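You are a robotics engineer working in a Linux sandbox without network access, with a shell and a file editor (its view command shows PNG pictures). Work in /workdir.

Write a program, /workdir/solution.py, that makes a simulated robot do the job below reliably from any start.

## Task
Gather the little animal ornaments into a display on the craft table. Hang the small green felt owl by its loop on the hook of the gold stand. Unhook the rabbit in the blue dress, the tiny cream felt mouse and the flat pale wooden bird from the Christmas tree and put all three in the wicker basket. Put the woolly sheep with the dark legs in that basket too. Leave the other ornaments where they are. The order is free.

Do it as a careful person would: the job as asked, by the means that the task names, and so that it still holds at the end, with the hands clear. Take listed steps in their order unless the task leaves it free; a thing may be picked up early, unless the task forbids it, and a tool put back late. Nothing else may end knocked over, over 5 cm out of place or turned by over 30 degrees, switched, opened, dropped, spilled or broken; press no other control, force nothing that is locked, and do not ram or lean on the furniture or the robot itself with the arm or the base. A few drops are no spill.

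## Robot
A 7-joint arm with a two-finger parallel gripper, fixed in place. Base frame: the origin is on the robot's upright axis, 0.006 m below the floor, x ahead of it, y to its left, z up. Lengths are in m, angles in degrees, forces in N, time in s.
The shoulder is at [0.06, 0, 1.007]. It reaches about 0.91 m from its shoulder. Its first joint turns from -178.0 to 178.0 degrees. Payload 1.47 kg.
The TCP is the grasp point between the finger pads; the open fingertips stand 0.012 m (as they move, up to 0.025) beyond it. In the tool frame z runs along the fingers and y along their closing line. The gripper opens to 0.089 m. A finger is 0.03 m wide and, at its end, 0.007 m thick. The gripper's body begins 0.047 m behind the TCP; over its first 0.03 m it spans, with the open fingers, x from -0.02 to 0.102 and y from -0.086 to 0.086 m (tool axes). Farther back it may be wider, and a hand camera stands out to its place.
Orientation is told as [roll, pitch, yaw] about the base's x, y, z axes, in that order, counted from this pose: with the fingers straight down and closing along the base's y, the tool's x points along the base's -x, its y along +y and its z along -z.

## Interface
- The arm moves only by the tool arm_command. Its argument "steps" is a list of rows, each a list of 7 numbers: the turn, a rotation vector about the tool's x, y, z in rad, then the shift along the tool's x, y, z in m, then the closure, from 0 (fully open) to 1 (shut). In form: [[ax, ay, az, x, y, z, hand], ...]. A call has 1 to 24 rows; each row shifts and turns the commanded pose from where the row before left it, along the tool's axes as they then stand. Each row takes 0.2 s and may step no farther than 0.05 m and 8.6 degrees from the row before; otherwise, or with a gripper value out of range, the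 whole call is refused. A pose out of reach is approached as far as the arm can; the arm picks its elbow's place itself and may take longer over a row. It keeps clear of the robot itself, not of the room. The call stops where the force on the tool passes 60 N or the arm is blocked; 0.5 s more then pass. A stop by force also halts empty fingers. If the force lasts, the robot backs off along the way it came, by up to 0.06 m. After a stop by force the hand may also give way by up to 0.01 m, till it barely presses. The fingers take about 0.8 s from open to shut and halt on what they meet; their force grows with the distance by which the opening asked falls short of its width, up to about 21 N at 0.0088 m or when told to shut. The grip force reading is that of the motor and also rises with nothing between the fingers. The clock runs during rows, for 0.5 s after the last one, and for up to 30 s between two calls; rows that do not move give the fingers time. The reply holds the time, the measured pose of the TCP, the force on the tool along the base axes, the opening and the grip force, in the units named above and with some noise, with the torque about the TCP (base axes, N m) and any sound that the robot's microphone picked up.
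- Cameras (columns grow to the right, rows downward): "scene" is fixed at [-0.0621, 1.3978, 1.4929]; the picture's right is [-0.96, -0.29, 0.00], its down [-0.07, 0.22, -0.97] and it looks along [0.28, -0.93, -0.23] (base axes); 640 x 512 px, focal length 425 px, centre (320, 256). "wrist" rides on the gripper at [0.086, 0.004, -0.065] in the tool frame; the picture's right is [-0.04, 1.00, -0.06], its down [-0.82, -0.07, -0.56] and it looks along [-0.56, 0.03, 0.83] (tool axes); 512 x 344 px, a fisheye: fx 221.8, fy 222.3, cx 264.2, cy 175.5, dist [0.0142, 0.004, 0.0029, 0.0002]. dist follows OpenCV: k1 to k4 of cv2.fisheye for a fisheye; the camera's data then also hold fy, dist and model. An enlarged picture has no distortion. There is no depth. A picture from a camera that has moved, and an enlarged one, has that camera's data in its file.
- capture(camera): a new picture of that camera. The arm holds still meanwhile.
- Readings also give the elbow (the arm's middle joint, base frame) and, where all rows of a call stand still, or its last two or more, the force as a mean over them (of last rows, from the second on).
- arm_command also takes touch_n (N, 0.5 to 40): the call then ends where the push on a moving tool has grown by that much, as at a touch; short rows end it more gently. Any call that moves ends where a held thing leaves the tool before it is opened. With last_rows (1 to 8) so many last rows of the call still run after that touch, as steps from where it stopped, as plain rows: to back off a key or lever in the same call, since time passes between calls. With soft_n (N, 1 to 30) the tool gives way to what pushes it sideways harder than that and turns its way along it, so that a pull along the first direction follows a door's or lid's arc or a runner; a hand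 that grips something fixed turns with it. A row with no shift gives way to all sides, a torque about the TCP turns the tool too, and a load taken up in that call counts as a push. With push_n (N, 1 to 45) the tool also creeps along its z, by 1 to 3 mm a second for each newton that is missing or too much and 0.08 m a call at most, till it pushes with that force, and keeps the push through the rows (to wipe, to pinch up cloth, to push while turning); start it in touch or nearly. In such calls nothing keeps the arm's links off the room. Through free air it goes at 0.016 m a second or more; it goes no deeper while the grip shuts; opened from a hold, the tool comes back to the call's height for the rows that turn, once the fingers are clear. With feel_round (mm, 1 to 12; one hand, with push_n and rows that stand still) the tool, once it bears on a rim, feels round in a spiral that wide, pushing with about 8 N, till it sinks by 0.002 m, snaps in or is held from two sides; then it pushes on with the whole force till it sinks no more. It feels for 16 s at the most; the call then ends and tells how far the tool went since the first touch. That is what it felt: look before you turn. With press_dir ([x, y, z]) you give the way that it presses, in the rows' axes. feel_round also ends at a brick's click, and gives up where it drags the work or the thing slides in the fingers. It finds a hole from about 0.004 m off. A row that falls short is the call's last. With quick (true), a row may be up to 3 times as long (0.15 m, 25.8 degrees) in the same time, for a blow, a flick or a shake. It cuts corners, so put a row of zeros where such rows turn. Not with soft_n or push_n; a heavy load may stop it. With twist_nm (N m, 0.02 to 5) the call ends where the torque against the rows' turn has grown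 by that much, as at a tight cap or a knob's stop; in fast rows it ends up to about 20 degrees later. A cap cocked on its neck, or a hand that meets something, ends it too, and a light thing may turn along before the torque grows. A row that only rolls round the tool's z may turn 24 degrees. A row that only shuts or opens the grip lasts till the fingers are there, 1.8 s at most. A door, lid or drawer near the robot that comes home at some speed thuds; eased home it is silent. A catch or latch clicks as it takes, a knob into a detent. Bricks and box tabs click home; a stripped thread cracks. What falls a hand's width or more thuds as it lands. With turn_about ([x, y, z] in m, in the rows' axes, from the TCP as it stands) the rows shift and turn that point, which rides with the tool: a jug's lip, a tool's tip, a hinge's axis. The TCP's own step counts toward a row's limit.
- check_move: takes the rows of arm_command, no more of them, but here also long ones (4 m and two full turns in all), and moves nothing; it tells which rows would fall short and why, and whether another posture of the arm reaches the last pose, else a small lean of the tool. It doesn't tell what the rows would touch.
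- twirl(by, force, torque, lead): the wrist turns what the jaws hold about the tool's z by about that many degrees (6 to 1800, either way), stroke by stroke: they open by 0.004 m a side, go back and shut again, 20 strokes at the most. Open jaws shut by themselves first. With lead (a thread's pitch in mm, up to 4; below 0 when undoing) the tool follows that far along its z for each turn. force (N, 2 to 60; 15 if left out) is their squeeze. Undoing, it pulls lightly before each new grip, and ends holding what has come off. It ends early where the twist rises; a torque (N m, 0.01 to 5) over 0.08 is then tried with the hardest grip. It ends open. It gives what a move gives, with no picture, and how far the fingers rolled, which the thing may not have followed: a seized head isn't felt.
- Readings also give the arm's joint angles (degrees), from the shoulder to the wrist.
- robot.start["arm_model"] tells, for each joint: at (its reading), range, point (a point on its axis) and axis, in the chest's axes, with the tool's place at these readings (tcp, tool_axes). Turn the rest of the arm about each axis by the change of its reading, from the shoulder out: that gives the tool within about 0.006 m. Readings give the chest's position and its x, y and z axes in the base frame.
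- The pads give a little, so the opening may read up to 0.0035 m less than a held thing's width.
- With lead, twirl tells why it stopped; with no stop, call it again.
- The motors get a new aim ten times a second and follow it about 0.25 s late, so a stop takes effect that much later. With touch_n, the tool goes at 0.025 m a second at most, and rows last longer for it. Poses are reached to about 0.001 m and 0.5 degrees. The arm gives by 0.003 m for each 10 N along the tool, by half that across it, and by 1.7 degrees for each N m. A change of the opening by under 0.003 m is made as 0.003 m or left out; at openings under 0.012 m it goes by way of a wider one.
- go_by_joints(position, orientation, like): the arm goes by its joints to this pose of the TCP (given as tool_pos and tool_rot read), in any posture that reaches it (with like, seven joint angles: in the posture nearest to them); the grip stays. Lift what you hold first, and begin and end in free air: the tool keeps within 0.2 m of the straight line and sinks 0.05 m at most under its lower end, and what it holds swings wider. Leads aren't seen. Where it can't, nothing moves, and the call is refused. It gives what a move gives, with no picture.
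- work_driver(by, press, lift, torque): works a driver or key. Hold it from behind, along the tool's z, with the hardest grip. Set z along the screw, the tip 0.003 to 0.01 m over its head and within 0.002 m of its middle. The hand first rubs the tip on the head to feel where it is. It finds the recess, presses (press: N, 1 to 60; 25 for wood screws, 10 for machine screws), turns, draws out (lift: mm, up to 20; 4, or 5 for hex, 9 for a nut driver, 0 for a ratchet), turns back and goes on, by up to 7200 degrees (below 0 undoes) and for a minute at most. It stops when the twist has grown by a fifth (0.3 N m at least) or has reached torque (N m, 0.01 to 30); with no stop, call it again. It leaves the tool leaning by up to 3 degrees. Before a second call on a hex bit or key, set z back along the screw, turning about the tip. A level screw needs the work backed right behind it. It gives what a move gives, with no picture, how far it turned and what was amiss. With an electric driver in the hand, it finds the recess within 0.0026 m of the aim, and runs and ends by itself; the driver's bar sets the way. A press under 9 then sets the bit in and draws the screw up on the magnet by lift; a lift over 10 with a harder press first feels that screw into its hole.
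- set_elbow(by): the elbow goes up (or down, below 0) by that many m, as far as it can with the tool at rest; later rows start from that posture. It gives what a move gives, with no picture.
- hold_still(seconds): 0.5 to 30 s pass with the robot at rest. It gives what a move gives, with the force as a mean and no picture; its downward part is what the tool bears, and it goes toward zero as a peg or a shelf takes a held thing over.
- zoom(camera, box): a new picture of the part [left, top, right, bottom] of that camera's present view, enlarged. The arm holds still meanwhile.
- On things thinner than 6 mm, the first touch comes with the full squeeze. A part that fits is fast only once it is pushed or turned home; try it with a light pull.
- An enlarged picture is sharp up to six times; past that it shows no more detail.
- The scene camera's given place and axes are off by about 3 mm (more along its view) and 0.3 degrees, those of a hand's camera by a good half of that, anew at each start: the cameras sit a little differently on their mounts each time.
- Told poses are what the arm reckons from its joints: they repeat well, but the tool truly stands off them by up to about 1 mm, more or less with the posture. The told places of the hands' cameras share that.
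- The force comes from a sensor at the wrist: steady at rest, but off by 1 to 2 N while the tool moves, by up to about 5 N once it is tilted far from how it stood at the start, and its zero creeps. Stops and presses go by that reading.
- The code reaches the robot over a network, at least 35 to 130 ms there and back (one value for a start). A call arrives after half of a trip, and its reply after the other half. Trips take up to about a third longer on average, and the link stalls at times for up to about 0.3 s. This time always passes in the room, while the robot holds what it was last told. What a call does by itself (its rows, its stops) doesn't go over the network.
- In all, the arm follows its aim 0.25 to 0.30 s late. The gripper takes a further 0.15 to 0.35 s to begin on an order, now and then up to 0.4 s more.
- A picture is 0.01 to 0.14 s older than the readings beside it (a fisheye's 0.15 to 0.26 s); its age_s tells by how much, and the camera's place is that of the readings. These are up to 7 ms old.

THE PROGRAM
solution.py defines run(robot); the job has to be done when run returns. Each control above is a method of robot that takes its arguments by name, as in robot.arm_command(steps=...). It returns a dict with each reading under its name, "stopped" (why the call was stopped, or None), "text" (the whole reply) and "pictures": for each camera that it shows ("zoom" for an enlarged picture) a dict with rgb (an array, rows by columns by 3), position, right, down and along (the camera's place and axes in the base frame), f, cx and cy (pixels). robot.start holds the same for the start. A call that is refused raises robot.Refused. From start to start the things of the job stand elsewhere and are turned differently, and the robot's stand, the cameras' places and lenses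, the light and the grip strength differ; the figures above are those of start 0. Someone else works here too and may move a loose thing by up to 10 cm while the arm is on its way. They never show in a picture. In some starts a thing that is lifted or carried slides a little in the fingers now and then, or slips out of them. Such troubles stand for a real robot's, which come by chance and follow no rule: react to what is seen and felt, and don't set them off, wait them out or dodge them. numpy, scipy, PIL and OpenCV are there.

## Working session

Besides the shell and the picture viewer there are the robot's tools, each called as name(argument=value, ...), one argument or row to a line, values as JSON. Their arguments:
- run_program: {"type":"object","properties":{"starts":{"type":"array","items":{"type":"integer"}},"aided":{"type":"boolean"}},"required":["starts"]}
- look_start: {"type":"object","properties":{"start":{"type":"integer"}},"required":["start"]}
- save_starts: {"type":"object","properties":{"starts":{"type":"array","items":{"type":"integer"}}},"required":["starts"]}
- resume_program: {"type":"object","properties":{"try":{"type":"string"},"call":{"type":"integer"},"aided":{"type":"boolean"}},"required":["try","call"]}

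Start 0 reads:
t: 0.0
tool_pos: [0.3222, 0.0485, 1.2294]
tool_rot: [0.0, 0.0, 0.0]
ft_force: [0.0, 0.0, 0.0]
ft_torque: [0.0, 0.0, 0.0]
finger_gap: 0.0888
grip_force: 0.0
joint angles: [51.6, -34.9, -21.3, 99.9, -13.0, 112.6, -151.1]
elbow: [-0.0038, -0.112, 1.2749]
chest position: [0.0001, -0.0001, 1.0071]
chest axes: [[1.0, 0.0, 0.0], [0.0, 1.0, 0.0], [0.0, 0.0, 1.0]]
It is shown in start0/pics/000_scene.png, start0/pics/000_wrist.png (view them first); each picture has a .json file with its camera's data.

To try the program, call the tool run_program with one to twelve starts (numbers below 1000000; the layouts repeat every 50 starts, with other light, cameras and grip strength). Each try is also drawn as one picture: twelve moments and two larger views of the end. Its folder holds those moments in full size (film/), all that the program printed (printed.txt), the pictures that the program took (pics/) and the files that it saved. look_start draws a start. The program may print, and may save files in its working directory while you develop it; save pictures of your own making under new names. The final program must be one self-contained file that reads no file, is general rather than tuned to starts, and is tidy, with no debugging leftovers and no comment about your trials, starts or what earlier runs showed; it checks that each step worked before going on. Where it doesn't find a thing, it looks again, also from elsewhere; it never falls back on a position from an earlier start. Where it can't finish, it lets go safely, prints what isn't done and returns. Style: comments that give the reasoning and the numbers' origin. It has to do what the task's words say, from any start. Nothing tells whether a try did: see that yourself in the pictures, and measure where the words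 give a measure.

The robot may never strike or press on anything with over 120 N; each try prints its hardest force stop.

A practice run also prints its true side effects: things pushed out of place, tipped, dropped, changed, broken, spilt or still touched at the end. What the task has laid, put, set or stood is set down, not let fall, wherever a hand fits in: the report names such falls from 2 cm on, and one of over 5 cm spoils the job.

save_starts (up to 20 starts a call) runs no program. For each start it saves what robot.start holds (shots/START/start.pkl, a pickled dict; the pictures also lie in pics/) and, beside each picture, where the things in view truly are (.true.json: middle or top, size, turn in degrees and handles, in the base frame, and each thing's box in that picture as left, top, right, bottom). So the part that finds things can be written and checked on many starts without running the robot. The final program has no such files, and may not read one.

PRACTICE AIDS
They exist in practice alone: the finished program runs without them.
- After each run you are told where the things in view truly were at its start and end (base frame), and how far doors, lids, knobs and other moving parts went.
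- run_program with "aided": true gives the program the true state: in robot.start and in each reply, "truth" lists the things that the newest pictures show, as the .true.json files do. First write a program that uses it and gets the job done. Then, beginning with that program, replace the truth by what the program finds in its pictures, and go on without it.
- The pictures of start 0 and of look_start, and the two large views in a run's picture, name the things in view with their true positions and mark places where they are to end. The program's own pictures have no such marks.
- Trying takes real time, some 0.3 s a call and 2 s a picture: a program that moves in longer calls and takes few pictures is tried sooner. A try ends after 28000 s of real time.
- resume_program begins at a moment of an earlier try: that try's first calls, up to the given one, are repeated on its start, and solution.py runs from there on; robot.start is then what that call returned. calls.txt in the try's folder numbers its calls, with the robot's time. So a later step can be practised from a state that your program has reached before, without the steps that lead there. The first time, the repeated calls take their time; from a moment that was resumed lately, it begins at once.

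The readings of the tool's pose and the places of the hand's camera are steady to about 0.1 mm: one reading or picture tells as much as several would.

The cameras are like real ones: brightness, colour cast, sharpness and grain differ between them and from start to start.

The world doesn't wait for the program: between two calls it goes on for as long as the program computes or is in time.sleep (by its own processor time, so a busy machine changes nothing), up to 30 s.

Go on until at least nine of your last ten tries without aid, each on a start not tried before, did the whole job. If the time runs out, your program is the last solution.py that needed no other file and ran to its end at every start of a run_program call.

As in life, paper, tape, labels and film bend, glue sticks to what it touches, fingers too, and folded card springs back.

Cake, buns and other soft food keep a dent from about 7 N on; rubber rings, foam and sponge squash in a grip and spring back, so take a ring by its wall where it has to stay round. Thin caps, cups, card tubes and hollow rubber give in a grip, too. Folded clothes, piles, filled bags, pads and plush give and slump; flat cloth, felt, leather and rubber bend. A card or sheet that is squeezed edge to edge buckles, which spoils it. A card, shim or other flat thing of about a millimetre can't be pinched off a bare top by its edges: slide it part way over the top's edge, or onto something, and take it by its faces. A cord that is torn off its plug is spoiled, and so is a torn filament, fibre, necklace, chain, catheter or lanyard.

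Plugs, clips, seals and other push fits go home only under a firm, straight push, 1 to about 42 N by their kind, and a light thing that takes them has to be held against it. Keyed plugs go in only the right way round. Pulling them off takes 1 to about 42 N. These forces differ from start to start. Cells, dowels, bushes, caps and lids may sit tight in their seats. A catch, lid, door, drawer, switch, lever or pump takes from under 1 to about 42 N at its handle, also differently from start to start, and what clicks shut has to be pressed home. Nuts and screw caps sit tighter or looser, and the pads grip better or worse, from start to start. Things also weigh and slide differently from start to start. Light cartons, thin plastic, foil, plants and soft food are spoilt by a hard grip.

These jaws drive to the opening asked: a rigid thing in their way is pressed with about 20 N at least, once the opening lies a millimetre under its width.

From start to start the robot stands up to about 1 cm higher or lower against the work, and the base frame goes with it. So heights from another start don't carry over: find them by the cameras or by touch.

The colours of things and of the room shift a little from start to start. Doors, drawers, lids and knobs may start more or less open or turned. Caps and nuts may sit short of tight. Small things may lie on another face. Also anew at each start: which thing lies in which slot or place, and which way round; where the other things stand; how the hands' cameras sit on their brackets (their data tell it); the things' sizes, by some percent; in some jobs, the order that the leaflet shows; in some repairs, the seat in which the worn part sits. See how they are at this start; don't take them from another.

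```bash
cd /workdir && ls -laR . | head -50 && cat start0/pics/*.json; nproc; free -g; python3 -c "import numpy, scipy, cv2, PIL; print(numpy.__version__, scipy.__version__, cv2.__version__, PIL.__version__)"; pip list 2>/dev/null
```

```text
.:
total 16
drwxr-xr-x  4 agent agent 4096 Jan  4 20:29 .
drwxr-xr-x 22 root  root  4096 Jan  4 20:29 ..
drwxr-xr-x  2 agent agent 4096 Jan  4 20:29 pics
drwxr-xr-x  3 agent agent 4096 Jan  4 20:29 start0

./pics:
total 8
drwxr-xr-x 2 agent agent 4096 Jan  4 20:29 .
drwxr-xr-x 4 agent agent 4096 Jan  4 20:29 ..

./start0:
total 12
drwxr-xr-x 3 agent agent 4096 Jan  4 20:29 .
drwxr-xr-x 4 agent agent 4096 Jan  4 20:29 ..
drwxr-xr-x 2 agent agent 4096 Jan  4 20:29 pics

./start0/pics:
total 924
drwxr-xr-x 2 agent agent   4096 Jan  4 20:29 .
drwxr-xr-x 3 agent agent   4096 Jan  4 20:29 ..
-rw-r--r-- 1 agent agent    198 Jan  1  1970 000_scene.json
-rw-r--r-- 1 agent agent 620018 Jan  1  1970 000_scene.png
-rw-r--r-- 1 agent agent    271 Jan  1  1970 000_wrist.json
-rw-r--r-- 1 agent agent 303923 Jan  1  1970 000_wrist.png
{"position": [-0.0621, 1.3978, 1.4929], "right": [-0.958, -0.2869, 0.0], "down": [-0.0662, 0.2211, -0.973], "along": [0.2792, -0.9321, -0.2308], "f": 424.7, "cx": 320.0, "cy": 256.0, "age_s": 0.013}{"position": [0.2359, 0.0518, 1.2951], "right": [0.0409, 0.9972, 0.0628], "down": [0.8249, -0.0691, 0.561], "along": [0.5638, 0.0288, -0.8255], "f": 221.8, "cx": 264.2, "cy": 175.5, "fy": 222.3, "dist": [0.0142, 0.004, 0.0029, 0.0002], "model": "fisheye", "age_s": 0.206}2
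               total        used        free      shared  buff/cache   available
Mem:               3           0           3           0           0           3
Swap:              0           0           0
2.3.5 1.16.1 4.12.0 12.3.0
```

View /workdir/start0/pics/000_scene.png

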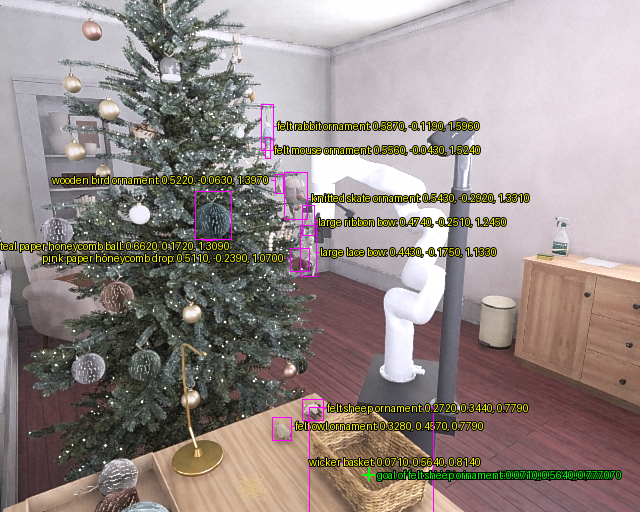

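View /workdir/start0/pics/000_wrist.png

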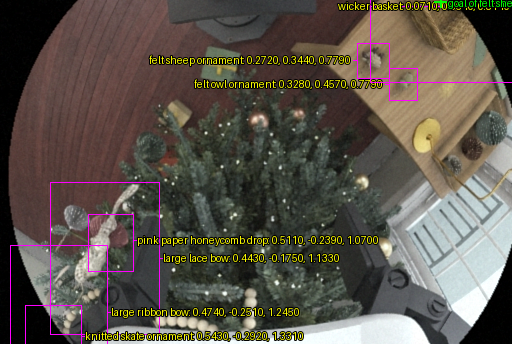

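save_starts(
  starts=[0,1,2,3,4,5,6,7,8,9,10,11,12,13,14,15,16,17,18,19],
)

```text
shots/0: start.pkl, pics/000_scene.true.json, pics/000_wrist.true.json
shots/1: start.pkl, pics/000_scene.true.json, pics/000_wrist.true.json
shots/2: start.pkl, pics/000_scene.true.json, pics/000_wrist.true.json
shots/3: start.pkl, pics/000_scene.true.json, pics/000_wrist.true.json
shots/4: start.pkl, pics/000_scene.true.json, pics/000_wrist.true.json
shots/5: start.pkl, pics/000_scene.true.json, pics/000_wrist.true.json
shots/6: start.pkl, pics/000_scene.true.json, pics/000_wrist.true.json
shots/7: start.pkl, pics/000_scene.true.json, pics/000_wrist.true.json
shots/8: start.pkl, pics/000_scene.true.json, pics/000_wrist.true.json
shots/9: start.pkl, pics/000_scene.true.json, pics/000_wrist.true.json
shots/10: start.pkl, pics/000_scene.true.json, pics/000_wrist.true.json
shots/11: start.pkl, pics/000_scene.true.json, pics/000_wrist.true.json
shots/12: start.pkl, pics/000_scene.true.json, pics/000_wrist.true.json
shots/13: start.pkl, pics/000_scene.true.json, pics/000_wrist.true.json
shots/14: start.pkl, pics/000_scene.true.json, pics/000_wrist.true.json
shots/15: start.pkl, pics/000_scene.true.json, pics/000_wrist.true.json
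shots/16: start.pkl, pics/000_scene.true.json, pics/000_wrist.true.json
shots/17: start.pkl, pics/000_scene.true.json, pics/000_wrist.true.json
shots/18: start.pkl, pics/000_scene.true.json, pics/000_wrist.true.json
shots/19: start.pkl, pics/000_scene.true.json, pics/000_wrist.true.json
```

```bash
cd /workdir && ls -R shots | head -30; cat shots/0/pics/*.true.json
```

```text
shots:
0
1
10
11
12
13
14
15
16
17
18
19
2
3
4
5
6
7
8
9

shots/0:
pics
start.pkl

shots/0/pics:
000_scene.json
000_scene.png
000_scene.true.json
{"time_s": 0.0, "things": [{"name": "felt owl ornament", "centre": [0.328, 0.457, 0.779], "size": [0.032, 0.031, 0.087], "yaw": 53.0, "tilt": 84, "foot_top_z": [0.753, 0.806], "box": [272, 417, 291, 440]}, {"name": "display stand hook", "top": [0.444, 0.634, 1.068], "size": [0.016, 0.06], "yaw": -121.0}, {"name": "wooden bird ornament", "centre": [0.522, -0.063, 1.397], "size": [0.059, 0.024, 0.066], "yaw": -39.0, "tilt": 0, "foot_top_z": [1.364, 1.43], "box": [275, 174, 283, 193]}, {"name": "wicker basket", "centre": [0.071, 0.564, 0.814], "size": [0.263, 0.187, 0.096], "yaw": 137.0, "tilt": 0, "foot_top_z": [0.766, 0.862], "box": [309, 407, 433, 512]}, {"name": "felt rabbit ornament", "centre": [0.587, -0.119, 1.596], "size": [0.048, 0.047, 0.165], "yaw": -39.0, "tilt": 0, "foot_top_z": [1.514, 1.678], "box": [261, 104, 273, 150]}, {"name": "felt mouse ornament", "centre": [0.556, -0.043, 1.524], "size": [0.024, 0.025, 0.073], "yaw": -39.0, "tilt": 1, "foot_top_z": [1.487, 1.56], "box": [265, 137, 270, 158]}, {"name": "felt sheep ornament", "centre": [0.272, 0.344, 0.779], "size": [0.051, 0.037, 0.085], "yaw": 58.0, "tilt": 84, "foot_top_z": [0.745, 0.812], "box": [302, 399, 323, 420]}, {"name": "large lace bow", "centre": [0.443, -0.175, 1.133], "size":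 [0.117, 0.042, 0.201], "yaw": -39.0, "tilt": 0, "foot_top_z": [1.032, 1.233], "box": [300, 225, 316, 276]}, {"name": "large ribbon bow", "centre": [0.474, -0.251, 1.245], "size": [0.114, 0.041, 0.156], "yaw": -39.0, "tilt": 0, "foot_top_z": [1.167, 1.323], "box": [302, 205, 314, 235]}, {"name": "teal paper honeycomb ball", "centre": [0.662, 0.172, 1.309], "size": [0.114, 0.114, 0.155], "yaw": -39.0, "tilt": 0, "foot_top_z": [1.231, 1.387], "box": [195, 191, 231, 239]}, {"name": "pink paper honeycomb drop", "centre": [0.511, -0.239, 1.07], "size": [0.082, 0.083, 0.107], "yaw": -39.0, "tilt": 0, "foot_top_z": [1.017, 1.123], "box": [290, 248, 309, 271]}, {"name": "knitted skate ornament", "centre": [0.543, -0.292, 1.331], "size": [0.146, 0.119, 0.2], "yaw": -39.0, "tilt": 0, "foot_top_z": [1.231, 1.431], "box": [284, 172, 307, 219]}]}{"time_s": 0.0, "things": [{"name": "felt owl ornament", "centre": [0.328, 0.457, 0.779], "size": [0.032, 0.031, 0.087], "yaw": 53.0, "tilt": 84, "foot_top_z": [0.753, 0.806], "box": [389, 68, 417, 100]}, {"name": "display stand hook", "top": [0.444, 0.634, 1.068], "size": [0.016, 0.06], "yaw": -121.0}, {"name": "wooden bird ornament", "centre": [0.522, -0.063, 1.397], "size": [0.059, 0.024, 0.066], "yaw": -39.0, "tilt": 0, "foot_top_z": [1.364, 1.43]}, {"name": "wicker basket", "centre": [0.071, 0.564, 0.814], "size": [0.263, 0.187, 0.096], "yaw": 137.0, "tilt": 0, "foot_top_z": [0.766, 0.862], "box": [370, -71, 513, 82]}, {"name": "felt rabbit ornament", "centre": [0.587, -0.119, 1.596], "size": [0.048, 0.047, 0.165], "yaw": -39.0, "tilt": 0, "foot_top_z": [1.514, 1.678]}, {"name": "felt mouse ornament", "centre": [0.556, -0.043, 1.524], "size": [0.024, 0.025, 0.073], "yaw": -39.0, "tilt": 1, "foot_top_z": [1.487, 1.56]}, {"name": "felt sheep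 ornament", "centre": [0.272, 0.344, 0.779], "size": [0.051, 0.037, 0.085], "yaw": 58.0, "tilt": 84, "foot_top_z": [0.745, 0.812], "box": [357, 43, 389, 78]}, {"name": "large lace bow", "centre": [0.443, -0.175, 1.133], "size": [0.117, 0.042, 0.201], "yaw": -39.0, "tilt": 0, "foot_top_z": [1.032, 1.233], "box": [50, 182, 159, 334]}, {"name": "large ribbon bow", "centre": [0.474, -0.251, 1.245], "size": [0.114, 0.041, 0.156], "yaw": -39.0, "tilt": 0, "foot_top_z": [1.167, 1.323], "box": [10, 245, 107, 378]}, {"name": "teal paper honeycomb ball", "centre": [0.662, 0.172, 1.309], "size": [0.114, 0.114, 0.155], "yaw": -39.0, "tilt": 0, "foot_top_z": [1.231, 1.387]}, {"name": "pink paper honeycomb drop", "centre": [0.511, -0.239, 1.07], "size": [0.082, 0.083, 0.107], "yaw": -39.0, "tilt": 0, "foot_top_z": [1.017, 1.123], "box": [88, 214, 133, 271]}, {"name": "knitted skate ornament", "centre": [0.543, -0.292, 1.331], "size": [0.146, 0.119, 0.2], "yaw": -39.0, "tilt": 0, "foot_top_z": [1.231, 1.431], "box": [25, 305, 81, 375]}]}
```

save_starts(
  starts=[20,21,22,23,24,25,26,27,28,29],
)

```text
shots/20: start.pkl, pics/000_scene.true.json, pics/000_wrist.true.json
shots/21: start.pkl, pics/000_scene.true.json, pics/000_wrist.true.json
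shots/22: start.pkl, pics/000_scene.true.json, pics/000_wrist.true.json
shots/23: start.pkl, pics/000_scene.true.json, pics/000_wrist.true.json
shots/24: start.pkl, pics/000_scene.true.json, pics/000_wrist.true.json
shots/25: start.pkl, pics/000_scene.true.json, pics/000_wrist.true.json
shots/26: start.pkl, pics/000_scene.true.json, pics/000_wrist.true.json
shots/27: start.pkl, pics/000_scene.true.json, pics/000_wrist.true.json
shots/28: start.pkl, pics/000_scene.true.json, pics/000_wrist.true.json
shots/29: start.pkl, pics/000_scene.true.json, pics/000_wrist.true.json
```

```bash
cd /workdir && cat > dump.py <<'E'
import json,pickle,glob,numpy as np
from collections import defaultdict
D=defaultdict(list)
for s in range(20):
    T={}
    for c in ('scene','wrist'):
        for t in json.load(open(f'shots/{s}/pics/000_{c}.true.json'))['things']: T[t['name']]=t
    for n,t in T.items(): D[n].append((s,t))
for n in D:
    print(n)
    for s,t in D[n]: print('  ',s,t.get('centre',t.get('top')),t['size'],t['yaw'],t.get('tilt'),t.get('foot_top_z'))
E
python3 dump.py | head -170
python3 - <<'E'
import pickle
d=pickle.load(open('/workdir/shots/0/start.pkl','rb'))
for k,v in d.items():
    if k!='pictures': print(k,v)
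for s in range(20):
    d=pickle.load(open(f'/workdir/shots/{s}/start.pkl','rb'))
    print(s,d['tool_pos'],d['tool_rot'],d['pictures']['scene']['position'],d['pictures']['scene']['along'],d['pictures']['scene']['f'],d['pictures']['wrist']['f'])
E
```

```text
felt owl ornament
   0 [0.328, 0.457, 0.779] [0.032, 0.031, 0.087] 53.0 84 [0.753, 0.806]
   1 [0.468, 0.384, 0.77] [0.032, 0.031, 0.087] 44.0 84 [0.743, 0.796]
   2 [0.391, 0.319, 0.782] [0.032, 0.031, 0.087] 46.0 84 [0.755, 0.808]
   3 [0.527, 0.017, 0.773] [0.032, 0.031, 0.087] 3.0 84 [0.748, 0.797]
   4 [0.536, 0.016, 0.783] [0.032, 0.031, 0.087] 1.0 84 [0.757, 0.809]
   5 [0.531, -0.006, 0.78] [0.032, 0.031, 0.087] -1.0 84 [0.756, 0.804]
   6 [0.43, 0.418, 0.781] [0.032, 0.031, 0.087] 50.0 84 [0.755, 0.807]
   7 [0.385, 0.32, 0.778] [0.032, 0.031, 0.087] 48.0 84 [0.751, 0.804]
   8 [0.612, 0.079, 0.768] [0.032, 0.031, 0.087] 5.0 84 [0.742, 0.795]
   9 [0.409, 0.372, 0.772] [0.032, 0.031, 0.087] 40.0 84 [0.746, 0.798]
   10 [0.41, 0.587, 0.781] [0.032, 0.031, 0.087] 50.0 84 [0.756, 0.805]
   11 [0.392, 0.351, 0.78] [0.032, 0.031, 0.087] 41.0 84 [0.753, 0.806]
   12 [0.508, 0.414, 0.775] [0.032, 0.031, 0.087] 39.0 84 [0.749, 0.802]
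   13 [0.536, 0.035, 0.78] [0.032, 0.031, 0.087] 5.0 84 [0.754, 0.807]
   14 [0.571, 0.015, 0.766] [0.032, 0.031, 0.087] -2.0 84 [0.74, 0.792]
   15 [0.431, 0.313, 0.765] [0.032, 0.031, 0.087] 46.0 84 [0.738, 0.791]
   16 [0.463, 0.418, 0.767] [0.032, 0.031, 0.087] 47.0 84 [0.741, 0.794]
   17 [0.561, 0.004, 0.778] [0.032, 0.031, 0.087] 0.0 84 [0.752, 0.805]
   18 [0.398, 0.331, 0.772] [0.032, 0.031, 0.087] 44.0 84 [0.746, 0.798]
   19 [0.334, 0.381, 0.778] [0.032, 0.031, 0.087] 47.0 84 [0.752, 0.804]
display stand hook
   0 [0.444, 0.634, 1.068] [0.016, 0.06] -121.0 None None
   1 [0.575, 0.567, 1.058] [0.016, 0.06] -122.0 None None
   2 [0.502, 0.495, 1.071] [0.016, 0.06] -152.0 None None
   3 [0.719, 0.054, 1.061] [0.016, 0.06] -158.0 None None
   4 [0.754, 0.037, 1.072] [0.016, 0.06] -177.0 None None
   5 [0.76, 0.032, 1.069] [0.016, 0.06] 161.0 None None
   6 [0.551, 0.572, 1.07] [0.016, 0.06] -129.0 None None
   7 [0.494, 0.484, 1.067] [0.016, 0.06] -126.0 None None
   8 [0.816, 0.112, 1.057] [0.016, 0.06] -165.0 None None
   9 [0.538, 0.527, 1.061] [0.016, 0.06] -145.0 None None
   10 [0.491, 0.744, 1.069] [0.016, 0.06] -114.0 None None
   11 [0.502, 0.515, 1.069] [0.016, 0.06] -131.0 None None
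   12 [0.63, 0.553, 1.064] [0.016, 0.06] -129.0 None None
   13 [0.746, 0.093, 1.069] [0.016, 0.06] 164.0 None None
   14 [0.803, 0.018, 1.055] [0.016, 0.06] 163.0 None None
   15 [0.553, 0.463, 1.054] [0.016, 0.06] -117.0 None None
   16 [0.565, 0.597, 1.056] [0.016, 0.06] -142.0 None None
   17 [0.765, 0.052, 1.067] [0.016, 0.06] -163.0 None None
   18 [0.553, 0.486, 1.061] [0.016, 0.06] -148.0 None None
   19 [0.444, 0.563, 1.067] [0.016, 0.06] -120.0 None None
wooden bird ornament
   0 [0.522, -0.063, 1.397] [0.059, 0.024, 0.066] -39.0 0 [1.364, 1.43]
   1 [0.587, -0.159, 1.387] [0.059, 0.024, 0.066] -47.0 0 [1.354, 1.42]
   2 [0.532, -0.219, 1.399] [0.059, 0.024, 0.066] -45.0 0 [1.366, 1.432]
   3 [0.265, -0.476, 1.39] [0.059, 0.024, 0.066] -87.0 0 [1.357, 1.423]
   4 [0.259, -0.466, 1.401] [0.059, 0.024, 0.066] -89.0 0 [1.368, 1.434]
   7 [0.522, -0.218, 1.395] [0.059, 0.024, 0.066] -45.0 0 [1.362, 1.428]
   9 [0.483, -0.178, 1.39] [0.059, 0.024, 0.066] -52.0 0 [1.357, 1.423]
   10 [0.592, 0.059, 1.398] [0.059, 0.024, 0.066] -40.0 0 [1.365, 1.431]
   11 [0.487, -0.198, 1.397] [0.059, 0.024, 0.066] -50.0 0 [1.364, 1.43]
   13 [0.287, -0.462, 1.398] [0.059, 0.024, 0.066] -86.0 0 [1.365, 1.431]
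   14 [0.267, -0.451, 1.384] [0.059, 0.024, 0.066] -93.0 0 [1.351, 1.417]
   15 [0.568, -0.226, 1.382] [0.059, 0.024, 0.066] -45.0 0 [1.349, 1.415]
   17 [0.27, -0.47, 1.396] [0.059, 0.024, 0.066] -91.0 0 [1.363, 1.429]
   18 [0.5, -0.215, 1.39] [0.059, 0.024, 0.066] -49.0 0 [1.357, 1.423]
   19 [0.476, -0.156, 1.396] [0.059, 0.024, 0.066] -45.0 0 [1.363, 1.429]
wicker basket
   0 [0.071, 0.564, 0.814] [0.263, 0.187, 0.096] 137.0 0 [0.766, 0.862]
   1 [0.232, 0.564, 0.805] [0.265, 0.196, 0.098] -59.0 0 [0.756, 0.854]
   2 [0.162, 0.462, 0.817] [0.259, 0.195, 0.098] -10.0 0 [0.768, 0.866]
   3 [0.461, 0.336, 0.807] [0.259, 0.196, 0.096] -65.0 0 [0.759, 0.855]
   4 [0.524, 0.333, 0.817] [0.278, 0.189, 0.095] 80.0 0 [0.77, 0.865]
   5 [0.487, 0.367, 0.813] [0.272, 0.192, 0.094] -86.0 0 [0.766, 0.86]
   6 [0.22, 0.553, 0.817] [0.273, 0.189, 0.099] -56.0 0 [0.767, 0.866]
   7 [0.197, 0.449, 0.813] [0.266, 0.19, 0.097] -47.0 0 [0.764, 0.861]
   8 [0.503, 0.284, 0.804] [0.263, 0.188, 0.099] -98.0 0 [0.755, 0.854]
   9 [0.187, 0.542, 0.808] [0.263, 0.195, 0.099] 32.0 0 [0.758, 0.858]
   10 [0.181, 0.68, 0.816] [0.262, 0.2, 0.099] -14.0 0 [0.767, 0.866]
   11 [0.15, 0.535, 0.816] [0.265, 0.195, 0.1] -47.0 0 [0.766, 0.866]
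   12 [0.245, 0.644, 0.809] [0.272, 0.196, 0.095] -39.0 0 [0.762, 0.856]
   13 [0.425, 0.274, 0.816] [0.264, 0.196, 0.099] 167.0 0 [0.767, 0.866]
   14 [0.535, 0.295, 0.799] [0.259, 0.197, 0.093] 103.0 0 [0.752, 0.846]
   15 [0.152, 0.501, 0.799] [0.258, 0.196, 0.096] 50.0 0 [0.751, 0.847]
   16 [0.226, 0.515, 0.803] [0.278, 0.19, 0.098] 131.0 0 [0.754, 0.852]
   17 [0.503, 0.251, 0.812] [0.273, 0.193, 0.095] -85.0 0 [0.765, 0.859]
   18 [0.216, 0.457, 0.808] [0.264, 0.198, 0.099] -32.0 0 [0.759, 0.858]
   19 [0.019, 0.642, 0.812] [0.264, 0.195, 0.095] 55.0 0 [0.764, 0.859]
felt rabbit ornament
   0 [0.587, -0.119, 1.596] [0.048, 0.047, 0.165] -39.0 0 [1.514, 1.678]
   1 [0.643, -0.223, 1.586] [0.048, 0.047, 0.165] -47.0 0 [1.504, 1.669]
   2 [0.591, -0.28, 1.598] [0.048, 0.047, 0.165] -45.0 0 [1.516, 1.681]
   3 [0.268, -0.561, 1.589] [0.048, 0.047, 0.165] -87.0 0 [1.506, 1.671]
   4 [0.258, -0.551, 1.6] [0.048, 0.047, 0.165] -89.0 0 [1.517, 1.682]
   5 [0.227, -0.562, 1.596] [0.048, 0.047, 0.165] -92.0 0 [1.514, 1.679]
   6 [0.642, -0.176, 1.598] [0.048, 0.047, 0.165] -44.0 0 [1.515, 1.68]
   7 [0.58, -0.28, 1.594] [0.048, 0.047, 0.165] -45.0 0 [1.512, 1.677]
   8 [0.351, -0.495, 1.585] [0.048, 0.047, 0.165] -88.0 0 [1.503, 1.667]
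   9 [0.534, -0.246, 1.588] [0.048, 0.047, 0.165] -52.0 0 [1.506, 1.671]
   10 [0.656, 0.003, 1.597] [0.048, 0.047, 0.165] -40.0 0 [1.514, 1.679]
   11 [0.54, -0.264, 1.596] [0.048, 0.047, 0.165] -50.0 0 [1.514, 1.679]
   12 [0.634, -0.205, 1.592] [0.048, 0.047, 0.165] -52.0 0 [1.509, 1.674]
   13 [0.29, -0.547, 1.597] [0.048, 0.047, 0.165] -86.0 0 [1.515, 1.679]
   14 [0.261, -0.536, 1.582] [0.048, 0.047, 0.165] -93.0 0 [1.5, 1.665]
   15 [0.626, -0.288, 1.581] [0.048, 0.047, 0.165] -45.0 0 [1.499, 1.664]
   16 [0.637, -0.189, 1.584] [0.048, 0.047, 0.165] -47.0 0 [1.501, 1.666]
   17 [0.266, -0.555, 1.595] [0.048, 0.047, 0.165] -91.0 0 [1.512, 1.677]
   18 [0.555, -0.281, 1.589] [0.048, 0.047, 0.165] -49.0 0 [1.506, 1.671]
   19 [0.535, -0.218, 1.595] [0.048, 0.047, 0.165] -45.0 0 [1.512, 1.677]
felt mouse ornament
   0 [0.556, -0.043, 1.524] [0.024, 0.025, 0.073] -39.0 1 [1.487, 1.56]
   1 [0.623, -0.143, 1.514] [0.024, 0.025, 0.073] -47.0 1 [1.478, 1.55]
   2 [0.568, -0.202, 1.526] [0.024, 0.025, 0.073] -45.0 1 [1.49, 1.563]
   3 [0.303, -0.487, 1.517] [0.024, 0.025, 0.073] -87.0 1 [1.48, 1.553]
   4 [0.296, -0.479, 1.528] [0.024, 0.025, 0.073] -89.0 1 [1.491, 1.564]
   6 [0.617, -0.097, 1.525] [0.024, 0.025, 0.073] -44.0 1 [1.489, 1.562]
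   7 [0.557, -0.201, 1.522] [0.024, 0.025, 0.073] -45.0 1 [1.486, 1.559]
   8 [0.387, -0.422, 1.513] [0.024, 0.025, 0.073] -88.0 1 [1.476, 1.549]
   9 [0.521, -0.165, 1.516] [0.024, 0.025, 0.073] -52.0 1 [1.48, 1.553]
   10 [0.626, 0.079, 1.525] [0.024, 0.025, 0.073] -40.0 1 [1.488, 1.561]
   11 [0.524, -0.183, 1.524] [0.024, 0.025, 0.073] -50.0 1 [1.488, 1.561]
   13 [0.325, -0.473, 1.525] [0.024, 0.025, 0.073] -86.0 1 [1.488, 1.561]
   14 [0.304, -0.466, 1.51] [0.024, 0.025, 0.073] -92.0 1 [1.474, 1.547]
   15 [0.603, -0.209, 1.509] [0.024, 0.025, 0.073] -45.0 1 [1.473, 1.546]
   16 [0.617, -0.109, 1.512] [0.024, 0.025, 0.073] -47.0 1 [1.475, 1.548]
   17 [0.307, -0.484, 1.523] [0.024, 0.025, 0.073] -91.0 1 [1.486, 1.559]
   18 [0.537, -0.2, 1.517] [0.024, 0.025, 0.073] -49.0 1 [1.48, 1.553]
   19 [0.512, -0.139, 1.522] [0.024, 0.025, 0.073] -45.0 1 [1.486, 1.559]
felt sheep ornament
   0 [0.272, 0.344, 0.779] [0.051, 0.037, 0.085] 58.0 84 [0.745, 0.812]
   1 [0.4, 0.281, 0.769] [0.051, 0.037, 0.085] 45.0 84 [0.735, 0.802]
   2 [0.328, 0.213, 0.781] [0.051, 0.037, 0.085] 48.0 84 [0.748, 0.814]
   3 [0.405, -0.018, 0.771] [0.051, 0.037, 0.085] 5.0 84 [0.738, 0.805]
   4 [0.415, -0.014, 0.782] [0.051, 0.037, 0.085] 3.0 84 [0.749, 0.816]
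   5 [0.406, -0.031, 0.779] [0.051, 0.037, 0.085] 1.0 84 [0.746, 0.812]
   6 [0.362, 0.308, 0.78] [0.051, 0.037, 0.085] 53.0 84 [0.747, 0.814]
   7 [0.32, 0.216, 0.777] [0.051, 0.037, 0.085] 47.0 84 [0.744, 0.81]
   8 [0.494, 0.046, 0.768] [0.051, 0.037, 0.085] 6.0 84 [0.734, 0.801]
   9 [0.333, 0.277, 0.771] [0.051, 0.037, 0.085] 42.0 84 [0.738, 0.804]
   10 [0.352, 0.473, 0.779] [0.051, 0.037, 0.085] 52.0 84 [0.746, 0.813]
   11 [0.32, 0.25, 0.779] [0.051, 0.037, 0.085] 43.0 84 [0.746, 0.812]
   12 [0.431, 0.317, 0.774] [0.051, 0.037, 0.085] 42.0 84 [0.741, 0.808]
   13 [0.418, -0.002, 0.78] [0.051, 0.037, 0.085] 6.0 84 [0.746, 0.813]
   14 [0.449, -0.009, 0.765] [0.051, 0.037, 0.085] 0.0 84 [0.732, 0.798]
   15 [0.366, 0.208, 0.764] [0.051, 0.037, 0.085] 47.0 84 [0.731, 0.797]
   16 [0.395, 0.317, 0.766] [0.051, 0.037, 0.085] 47.0 84 [0.733, 0.8]
   17 [0.44, -0.023, 0.777] [0.051, 0.037, 0.085] 1.0 84 [0.744, 0.811]
   18 [0.327, 0.231, 0.771] [0.051, 0.037, 0.085] 44.0 84 [0.738, 0.805]
   19 [0.27, 0.276, 0.777] [0.051, 0.037, 0.085] 49.0 84 [0.744, 0.811]
large lace bow
   0 [0.443, -0.175, 1.133] [0.117, 0.042, 0.201] -39.0 0 [1.032, 1.233]
   1 [0.492, -0.258, 1.123] [0.117, 0.042, 0.201] -47.0 0 [1.022, 1.223]
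   2 [0.442, -0.322, 1.135] [0.117, 0.042, 0.201] -45.0 0 [1.034, 1.235]
   6 [0.494, -0.22, 1.134] [0.117, 0.042, 0.201] -44.0 0 [1.033, 1.235]
   7 [0.431, -0.32, 1.131] [0.117, 0.042, 0.201] -45.0 0 [1.03, 1.231]
   8 [0.214, -0.424, 1.122] [0.117, 0.042, 0.201] -88.0 0 [1.021, 1.222]
   9 [0.381, -0.269, 1.125] [0.117, 0.042, 0.201] -52.0 0 [1.024, 1.225]
   10 [0.511, -0.051, 1.133] [0.117, 0.042, 0.201] -40.0 0 [1.033, 1.234]
   11 [0.389, -0.292, 1.133] [0.117, 0.042, 0.201] -50.0 0 [1.032, 1.233]
   12 [0.481, -0.228, 1.128] [0.117, 0.042, 0.201] -52.0 0 [1.028, 1.229]
   15 [0.477, -0.328, 1.118] [0.117, 0.042, 0.201] -45.0 0 [1.017, 1.218]
   16 [0.486, -0.223, 1.12] [0.117, 0.042, 0.201] -47.0 0 [1.02, 1.221]
   18 [0.403, -0.311, 1.125] [0.117, 0.042, 0.201] -49.0 0 [1.025, 1.226]
   19 [0.386, -0.259, 1.131] [0.117, 0.042, 0.201] -45.0 0 [1.03, 1.232]
large ribbon bow
   0 [0.474, -0.251, 1.245] [0.114, 0.041, 0.156] -39.0 0 [1.167, 1.323]
   1 [0.512, -0.338, 1.235] [0.114, 0.041, 0.156] -47.0 0 [1.158, 1.313]
   2 [0.465, -0.401, 1.247] [0.114, 0.041, 0.156] -45.0 0 [1.17, 1.325]
   6 [0.518, -0.298, 1.247] [0.114, 0.041, 0.156] -44.0 0 [1.169, 1.325]
   7 [0.453, -0.399, 1.243] [0.114, 0.041, 0.156] -45.0 0 [1.166, 1.321]
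   9 [0.395, -0.35, 1.238] [0.114, 0.041, 0.156] -52.0 0 [1.16, 1.315]
   10 [0.54, -0.128, 1.246] [0.114, 0.041, 0.156] -40.0 0 [1.168, 1.324]
   11 [0.405, -0.373, 1.245] [0.114, 0.041, 0.156] -50.0 0 [1.168, 1.323]
   12 [0.495, -0.309, 1.241] [0.114, 0.041, 0.156] -52.0 0 [1.163, 1.319]
   15 [0.5, -0.407, 1.23] [0.114, 0.041, 0.156] -45.0 0 [1.153, 1.308]
   16 [0.506, -0.303, 1.233] [0.114, 0.041, 0.156] -47.0 0 [1.155, 1.311]
   18 [0.421, -0.392, 1.238] [0.114, 0.041, 0.156] -49.0 0 [1.16, 1.316]
   19 [0.41, -0.338, 1.244] [0.114, 0.041, 0.156] -45.0 0 [1.166, 1.322]
teal paper honeycomb ball
stopped None
text t: 0.0
tool_pos: [0.3222, 0.0485, 1.2294]
tool_rot: [0.0, 0.0, 0.0]
ft_force: [0.0, 0.0, 0.0]
ft_torque: [0.0, 0.0, 0.0]
finger_gap: 0.0888
grip_force: 0.0
joint angles: [51.6, -34.9, -21.3, 99.9, -13.0, 112.6, -151.1]
elbow: [-0.0038, -0.112, 1.2749]
chest position: [0.0001, -0.0001, 1.0071]
chest axes: [[1.0, 0.0, 0.0], [0.0, 1.0, 0.0], [0.0, 0.0, 1.0]]
t 0.0
tool_pos [0.3222, 0.0485, 1.2294]
tool_rot [0.0, 0.0, 0.0]
ft_force [0.0, 0.0, 0.0]
ft_torque [0.0, 0.0, 0.0]
finger_gap 0.0888
grip_force 0.0
joint angles [51.6, -34.9, -21.3, 99.9, -13.0, 112.6, -151.1]
elbow [-0.0038, -0.112, 1.2749]
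chest position [0.0001, -0.0001, 1.0071]
chest axes [[1.0, 0.0, 0.0], [0.0, 1.0, 0.0], [0.0, 0.0, 1.0]]
arm_model {'at': [51.6, -34.87, -21.25, 99.93, -12.98, 112.6, -151.14], 'range': [[-175.0, 175.0], [-116.0, 118.0], [-175.0, 175.0], [-3.0, 181.0], [-175.0, 175.0], [-95.0, 178.0], [-175.0, 175.0]], 'point': [[0.06, 0.0, 0.0], [0.06, 0.0, 0.0], [-0.0441, -0.1313, 0.2404], [-0.0042, -0.1116, 0.2684], [0.2559, 0.0118, 0.4694], [0.2559, 0.0118, 0.4694], [0.3224, 0.0484, 0.3724]], 'axis': [[0.0, 0.0, 1.0], [-0.7837, 0.6212, 0.0], [-0.3552, -0.4481, 0.8204], [-0.5457, 0.812, 0.2072], [0.8089, 0.4457, 0.3835], [-0.4825, 0.8759, -0.0002], [-0.0006, -0.0006, -1.0]], 'slides': [False, False, False, False, False, False, False], 'tcp': [0.3223, 0.0483, 0.2226], 'tool_axes': [[-1.0, 0.0002, 0.0006], [0.0002, 1.0, -0.0006], [-0.0006, -0.0006, -1.0]]}
0 [0.3222, 0.0485, 1.2294] [0.0, 0.0, 0.0] [-0.0621  1.3978  1.4929] [ 0.2792 -0.9321 -0.2308] 424.7 221.8
1 [0.3268, -0.0124, 1.2295] [0.0, 0.0, 0.0] [0.3341 1.353  1.6881] [-0.0047 -0.9335 -0.3586] 408.1 224.2
2 [0.3257, -0.0296, 1.2293] [-0.1, 0.0, -0.1] [0.0339 1.2651 1.6255] [ 0.227  -0.9194 -0.3211] 406.4 226.5
3 [0.4224, 0.0923, 1.2296] [-0.1, -0.1, -0.1] [0.8845 1.0125 1.5698] [-0.4309 -0.8495 -0.3043] 401.2 220.8
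4 [0.4208, 0.0961, 1.23] [0.0, 0.0, 0.0] [-0.4149  1.6072  1.9863] [ 0.3789 -0.8503 -0.3654] 624.9 230.1
5 [0.4232, 0.0903, 1.2293] [0.0, 0.0, 0.0] [0.7267 1.0582 1.7572] [-0.207  -0.8714 -0.4448] 359.3 217.8
6 [0.327, 0.0029, 1.2291] [-0.2, 0.0, -0.1] [-0.3037  1.0913  1.735 ] [ 0.5972 -0.677  -0.43  ] 357.1 215.5
7 [0.3248, -0.032, 1.2294] [0.0, 0.0, 0.1] [-0.1001  1.4377  1.9294] [ 0.3152 -0.8463 -0.4294] 481.8 218.6
8 [0.3248, -0.0325, 1.2297] [-0.1, 0.0, 0.0] [0.6703 1.0658 1.6551] [-0.1231 -0.9211 -0.3693] 378.8 232.5
9 [0.327, -0.0056, 1.2295] [0.0, 0.0, 0.0] [0.0233 1.2724 1.6584] [ 0.291  -0.8844 -0.3649] 384.0 231.4
10 [0.3191, -0.0647, 1.2296] [0.1, 0.0, 0.0] [-0.0915  1.4352  1.6418] [ 0.3785 -0.8609 -0.34  ] 395.4 231.0
11 [0.3269, -0.01, 1.2294] [0.0, 0.0, 0.1] [-0.1327  1.609   1.6891] [ 0.3121 -0.9031 -0.2949] 509.9 238.2
12 [0.3269, -0.008, 1.2293] [-0.1, 0.2, -0.2] [-0.3644  1.1961  1.4904] [ 0.6343 -0.7207 -0.2799] 383.5 234.1
13 [0.3161, 0.0754, 1.2295] [0.0, 0.0, 0.0] [0.7778 1.3824 1.5469] [-0.2308 -0.9513 -0.2042] 545.8 242.6
14 [0.3175, 0.0706, 1.2294] [0.0, 0.0, 0.0] [0.916  0.9767 1.6932] [-0.3618 -0.8451 -0.3935] 380.9 219.0
15 [0.4292, -0.0601, 1.229] [0.1, 0.0, 0.0] [-0.0058  1.5642  1.7943] [ 0.2291 -0.9068 -0.354 ] 505.9 221.2
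16 [0.3268, -0.0005, 1.2291] [-0.1, 0.1, 0.1] [-0.4185  0.9755  1.6428] [ 0.7104 -0.5948 -0.3762] 363.9 224.0
17 [0.4236, 0.0895, 1.2297] [0.0, -0.1, 0.0] [-0.0108  0.9038  1.7917] [ 0.3032 -0.8361 -0.4572] 360.8 233.1
18 [0.3247, -0.0304, 1.2293] [0.1, 0.1, -0.2] [0.3236 1.3071 1.5116] [-0.0224 -0.9731 -0.2294] 435.3 224.6
19 [0.326, 0.0278, 1.2285] [0.2, 0.0, 0.0] [-0.0178  1.4314  1.5059] [ 0.1714 -0.9532 -0.249 ] 423.9 238.9Traceback (most recent call last):
  File "/workdir/dump.py", line 11, in <module>
    for s,t in D[n]: print('  ',s,t.get('centre',t.get('top')),t['size'],t['yaw'],t.get('tilt'),t.get('foot_top_z'))
                                                               ~^^^^^^^^
KeyError: 'size'
```

```bash
cd /workdir && cat > dump.py <<'E'
import json,pickle,glob,numpy as np
from collections import defaultdict
np.set_printoptions(precision=3,suppress=True)
D=defaultdict(list)
for s in range(30):
    T={}
    for c in ('scene','wrist'):
        for t in json.load(open(f'shots/{s}/pics/000_{c}.true.json'))['things']: T[t['name']]=t
    r=T['felt rabbit ornament']; o=np.array(r['centre']); a=np.radians(r['yaw']+90)
    R=np.array([[np.cos(a),np.sin(a),0],[-np.sin(a),np.cos(a),0],[0,0,1]])
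    d=pickle.load(open(f'/workdir/shots/{s}/start.pkl','rb'))
    T['robot']={'centre':[0,0,0],'yaw':0}
    T['cam']={'centre':list(d['pictures']['scene']['position']),'yaw':0}
    for n,t in T.items():
        p=t.get('centre',t.get('top'))
        if p is None: print(t); continue
        D[n].append((s,R@(np.array(p)-o),t.get('yaw',0)-r['yaw']-90,t))
for n in D:
    P=np.array([x[1] for x in D[n]]); Y=(np.array([x[2] for x in D[n]]))
    Y=(Y-Y[0]+180)%360-180+Y[0]
    print(n,len(P),P.mean(0),P.min(0),P.max(0),Y.min(),Y.max(),D[n][0][3].get('size'))
for x in D['robot']: print(x[:3])
E
python3 dump.py
python3 - <<'E'
from PIL import Image
W=Image.new('RGB',(1920,1536))
for i in range(9):
    W.paste(Image.open(f'/workdir/shots/{i+1}/pics/000_scene.png'),(i%3*640,i//3*512))
W.save('/workdir/pics/m.png')
E
```

```text
felt owl ornament 30 [ 0.284  0.564 -0.816] [ 0.279  0.562 -0.817] [ 0.291  0.567 -0.816] 0.0 4.0 [0.032, 0.031, 0.087]
display stand hook 30 [ 0.488  0.6   -0.528] [ 0.462  0.579 -0.528] [ 0.516  0.624 -0.527] -200.0 -161.0 [0.016, 0.06]
wooden bird ornament 22 [ 0.002  0.085 -0.199] [ 0.001  0.085 -0.199] [ 0.003  0.086 -0.198] -90.0 -90.0 [0.059, 0.024, 0.066]
wicker basket 30 [ 0.22   0.843 -0.782] [ 0.175  0.731 -0.784] [ 0.281  0.977 -0.78 ] -92.0 260.0 [0.263, 0.187, 0.096]
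felt rabbit ornament 30 [0. 0. 0.] [0. 0. 0.] [0. 0. 0.] -90.0 -90.0 [0.048, 0.047, 0.165]
felt mouse ornament 27 [ 0.039  0.072 -0.072] [ 0.038  0.071 -0.073] [ 0.04   0.073 -0.072] -90.0 -89.0 [0.024, 0.025, 0.073]
felt sheep ornament 30 [ 0.163  0.536 -0.817] [ 0.154  0.534 -0.818] [ 0.168  0.538 -0.817] 2.0 7.0 [0.051, 0.037, 0.085]
large lace bow 22 [-0.134  0.076 -0.463] [-0.135  0.075 -0.464] [-0.134  0.078 -0.463] -90.0 -90.0 [0.117, 0.042, 0.201]
large ribbon bow 21 [-0.174  0.004 -0.351] [-0.175  0.003 -0.351] [-0.173  0.006 -0.35 ] -90.0 -90.0 [0.114, 0.041, 0.156]
teal paper honeycomb ball 20 [ 0.273  0.125 -0.287] [ 0.271  0.123 -0.287] [ 0.274  0.128 -0.287] -90.0 -90.0 [0.114, 0.114, 0.155]
pink paper honeycomb drop 21 [-0.142 -0.017 -0.526] [-0.143 -0.019 -0.526] [-0.141 -0.016 -0.526] -90.0 -90.0 [0.082, 0.083, 0.107]
knitted skate ornament 12 [-0.163 -0.075 -0.265] [-0.163 -0.077 -0.265] [-0.162 -0.074 -0.264] -90.0 -90.0 [0.146, 0.119, 0.2]
robot 30 [-0.277  0.565 -1.593] [-0.424  0.501 -1.6  ] [-0.212  0.646 -1.581] -51.0 3.0 None
cam 30 [0.448 1.525 0.068] [-0.658 -0.31  -0.112] [0.976 2.17  0.386] -51.0 3.0 None
white paper honeycomb drop 1 [-0.234 -0.082 -0.541] [-0.234 -0.082 -0.541] [-0.234 -0.082 -0.541] -90.0 -90.0 [0.066, 0.067, 0.137]
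large bead garland 2 [-0.047 -0.14  -0.367] [-0.047 -0.14  -0.367] [-0.047 -0.14  -0.367] -50.0 -45.0 None
mint bauble 1 [ 0.129  0.04  -0.005] [ 0.129  0.04  -0.005] [ 0.129  0.04  -0.005] -90.0 -90.0 [0.033, 0.033, 0.075]
bauble 2 [ 0.396  0.233 -0.546] [ 0.395  0.231 -0.547] [ 0.397  0.235 -0.546] -90.0 -90.0 [0.056, 0.056, 0.104]
(0, array([-0.277,  0.531, -1.596]), -51.0)
(1, array([-0.318,  0.602, -1.586]), -43.0)
(2, array([-0.22 ,  0.616, -1.598]), -45.0)
(3, array([-0.238,  0.574, -1.589]), -3.0)
(4, array([-0.248,  0.555, -1.6  ]), -1.0)
(5, array([-0.246,  0.554, -1.596]), 2.0)
(6, array([-0.319,  0.584, -1.598]), -46.0)
(7, array([-0.212,  0.608, -1.594]), -45.0)
(8, array([-0.334,  0.507, -1.585]), -2.0)
(9, array([-0.269,  0.523, -1.588]), -38.0)
(10, array([-0.424,  0.501, -1.597]), -50.0)
(11, array([-0.244,  0.549, -1.596]), -40.0)
(12, array([-0.373,  0.552, -1.592]), -38.0)
(13, array([-0.251,  0.566, -1.597]), -4.0)
(14, array([-0.289,  0.522, -1.582]), 3.0)
(15, array([-0.239,  0.646, -1.581]), -45.0)
(16, array([-0.337,  0.573, -1.584]), -43.0)
(17, array([-0.276,  0.55 , -1.595]), 1.0)
(18, array([-0.235,  0.576, -1.589]), -41.0)
(19, array([-0.224,  0.532, -1.595]), -45.0)
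(20, array([-0.277,  0.558, -1.581]), -41.0)
(21, array([-0.277,  0.569, -1.584]), -46.0)
(22, array([-0.225,  0.626, -1.593]), -46.0)
(23, array([-0.252,  0.574, -1.6  ]), 2.0)
(24, array([-0.258,  0.594, -1.596]), -40.0)
(25, array([-0.278,  0.518, -1.6  ]), -44.0)
(26, array([-0.263,  0.57 , -1.599]), 2.0)
(27, array([-0.347,  0.552, -1.598]), -49.0)
(28, array([-0.258,  0.566, -1.596]), -41.0)
(29, array([-0.301,  0.597, -1.6  ]), -49.0)
```

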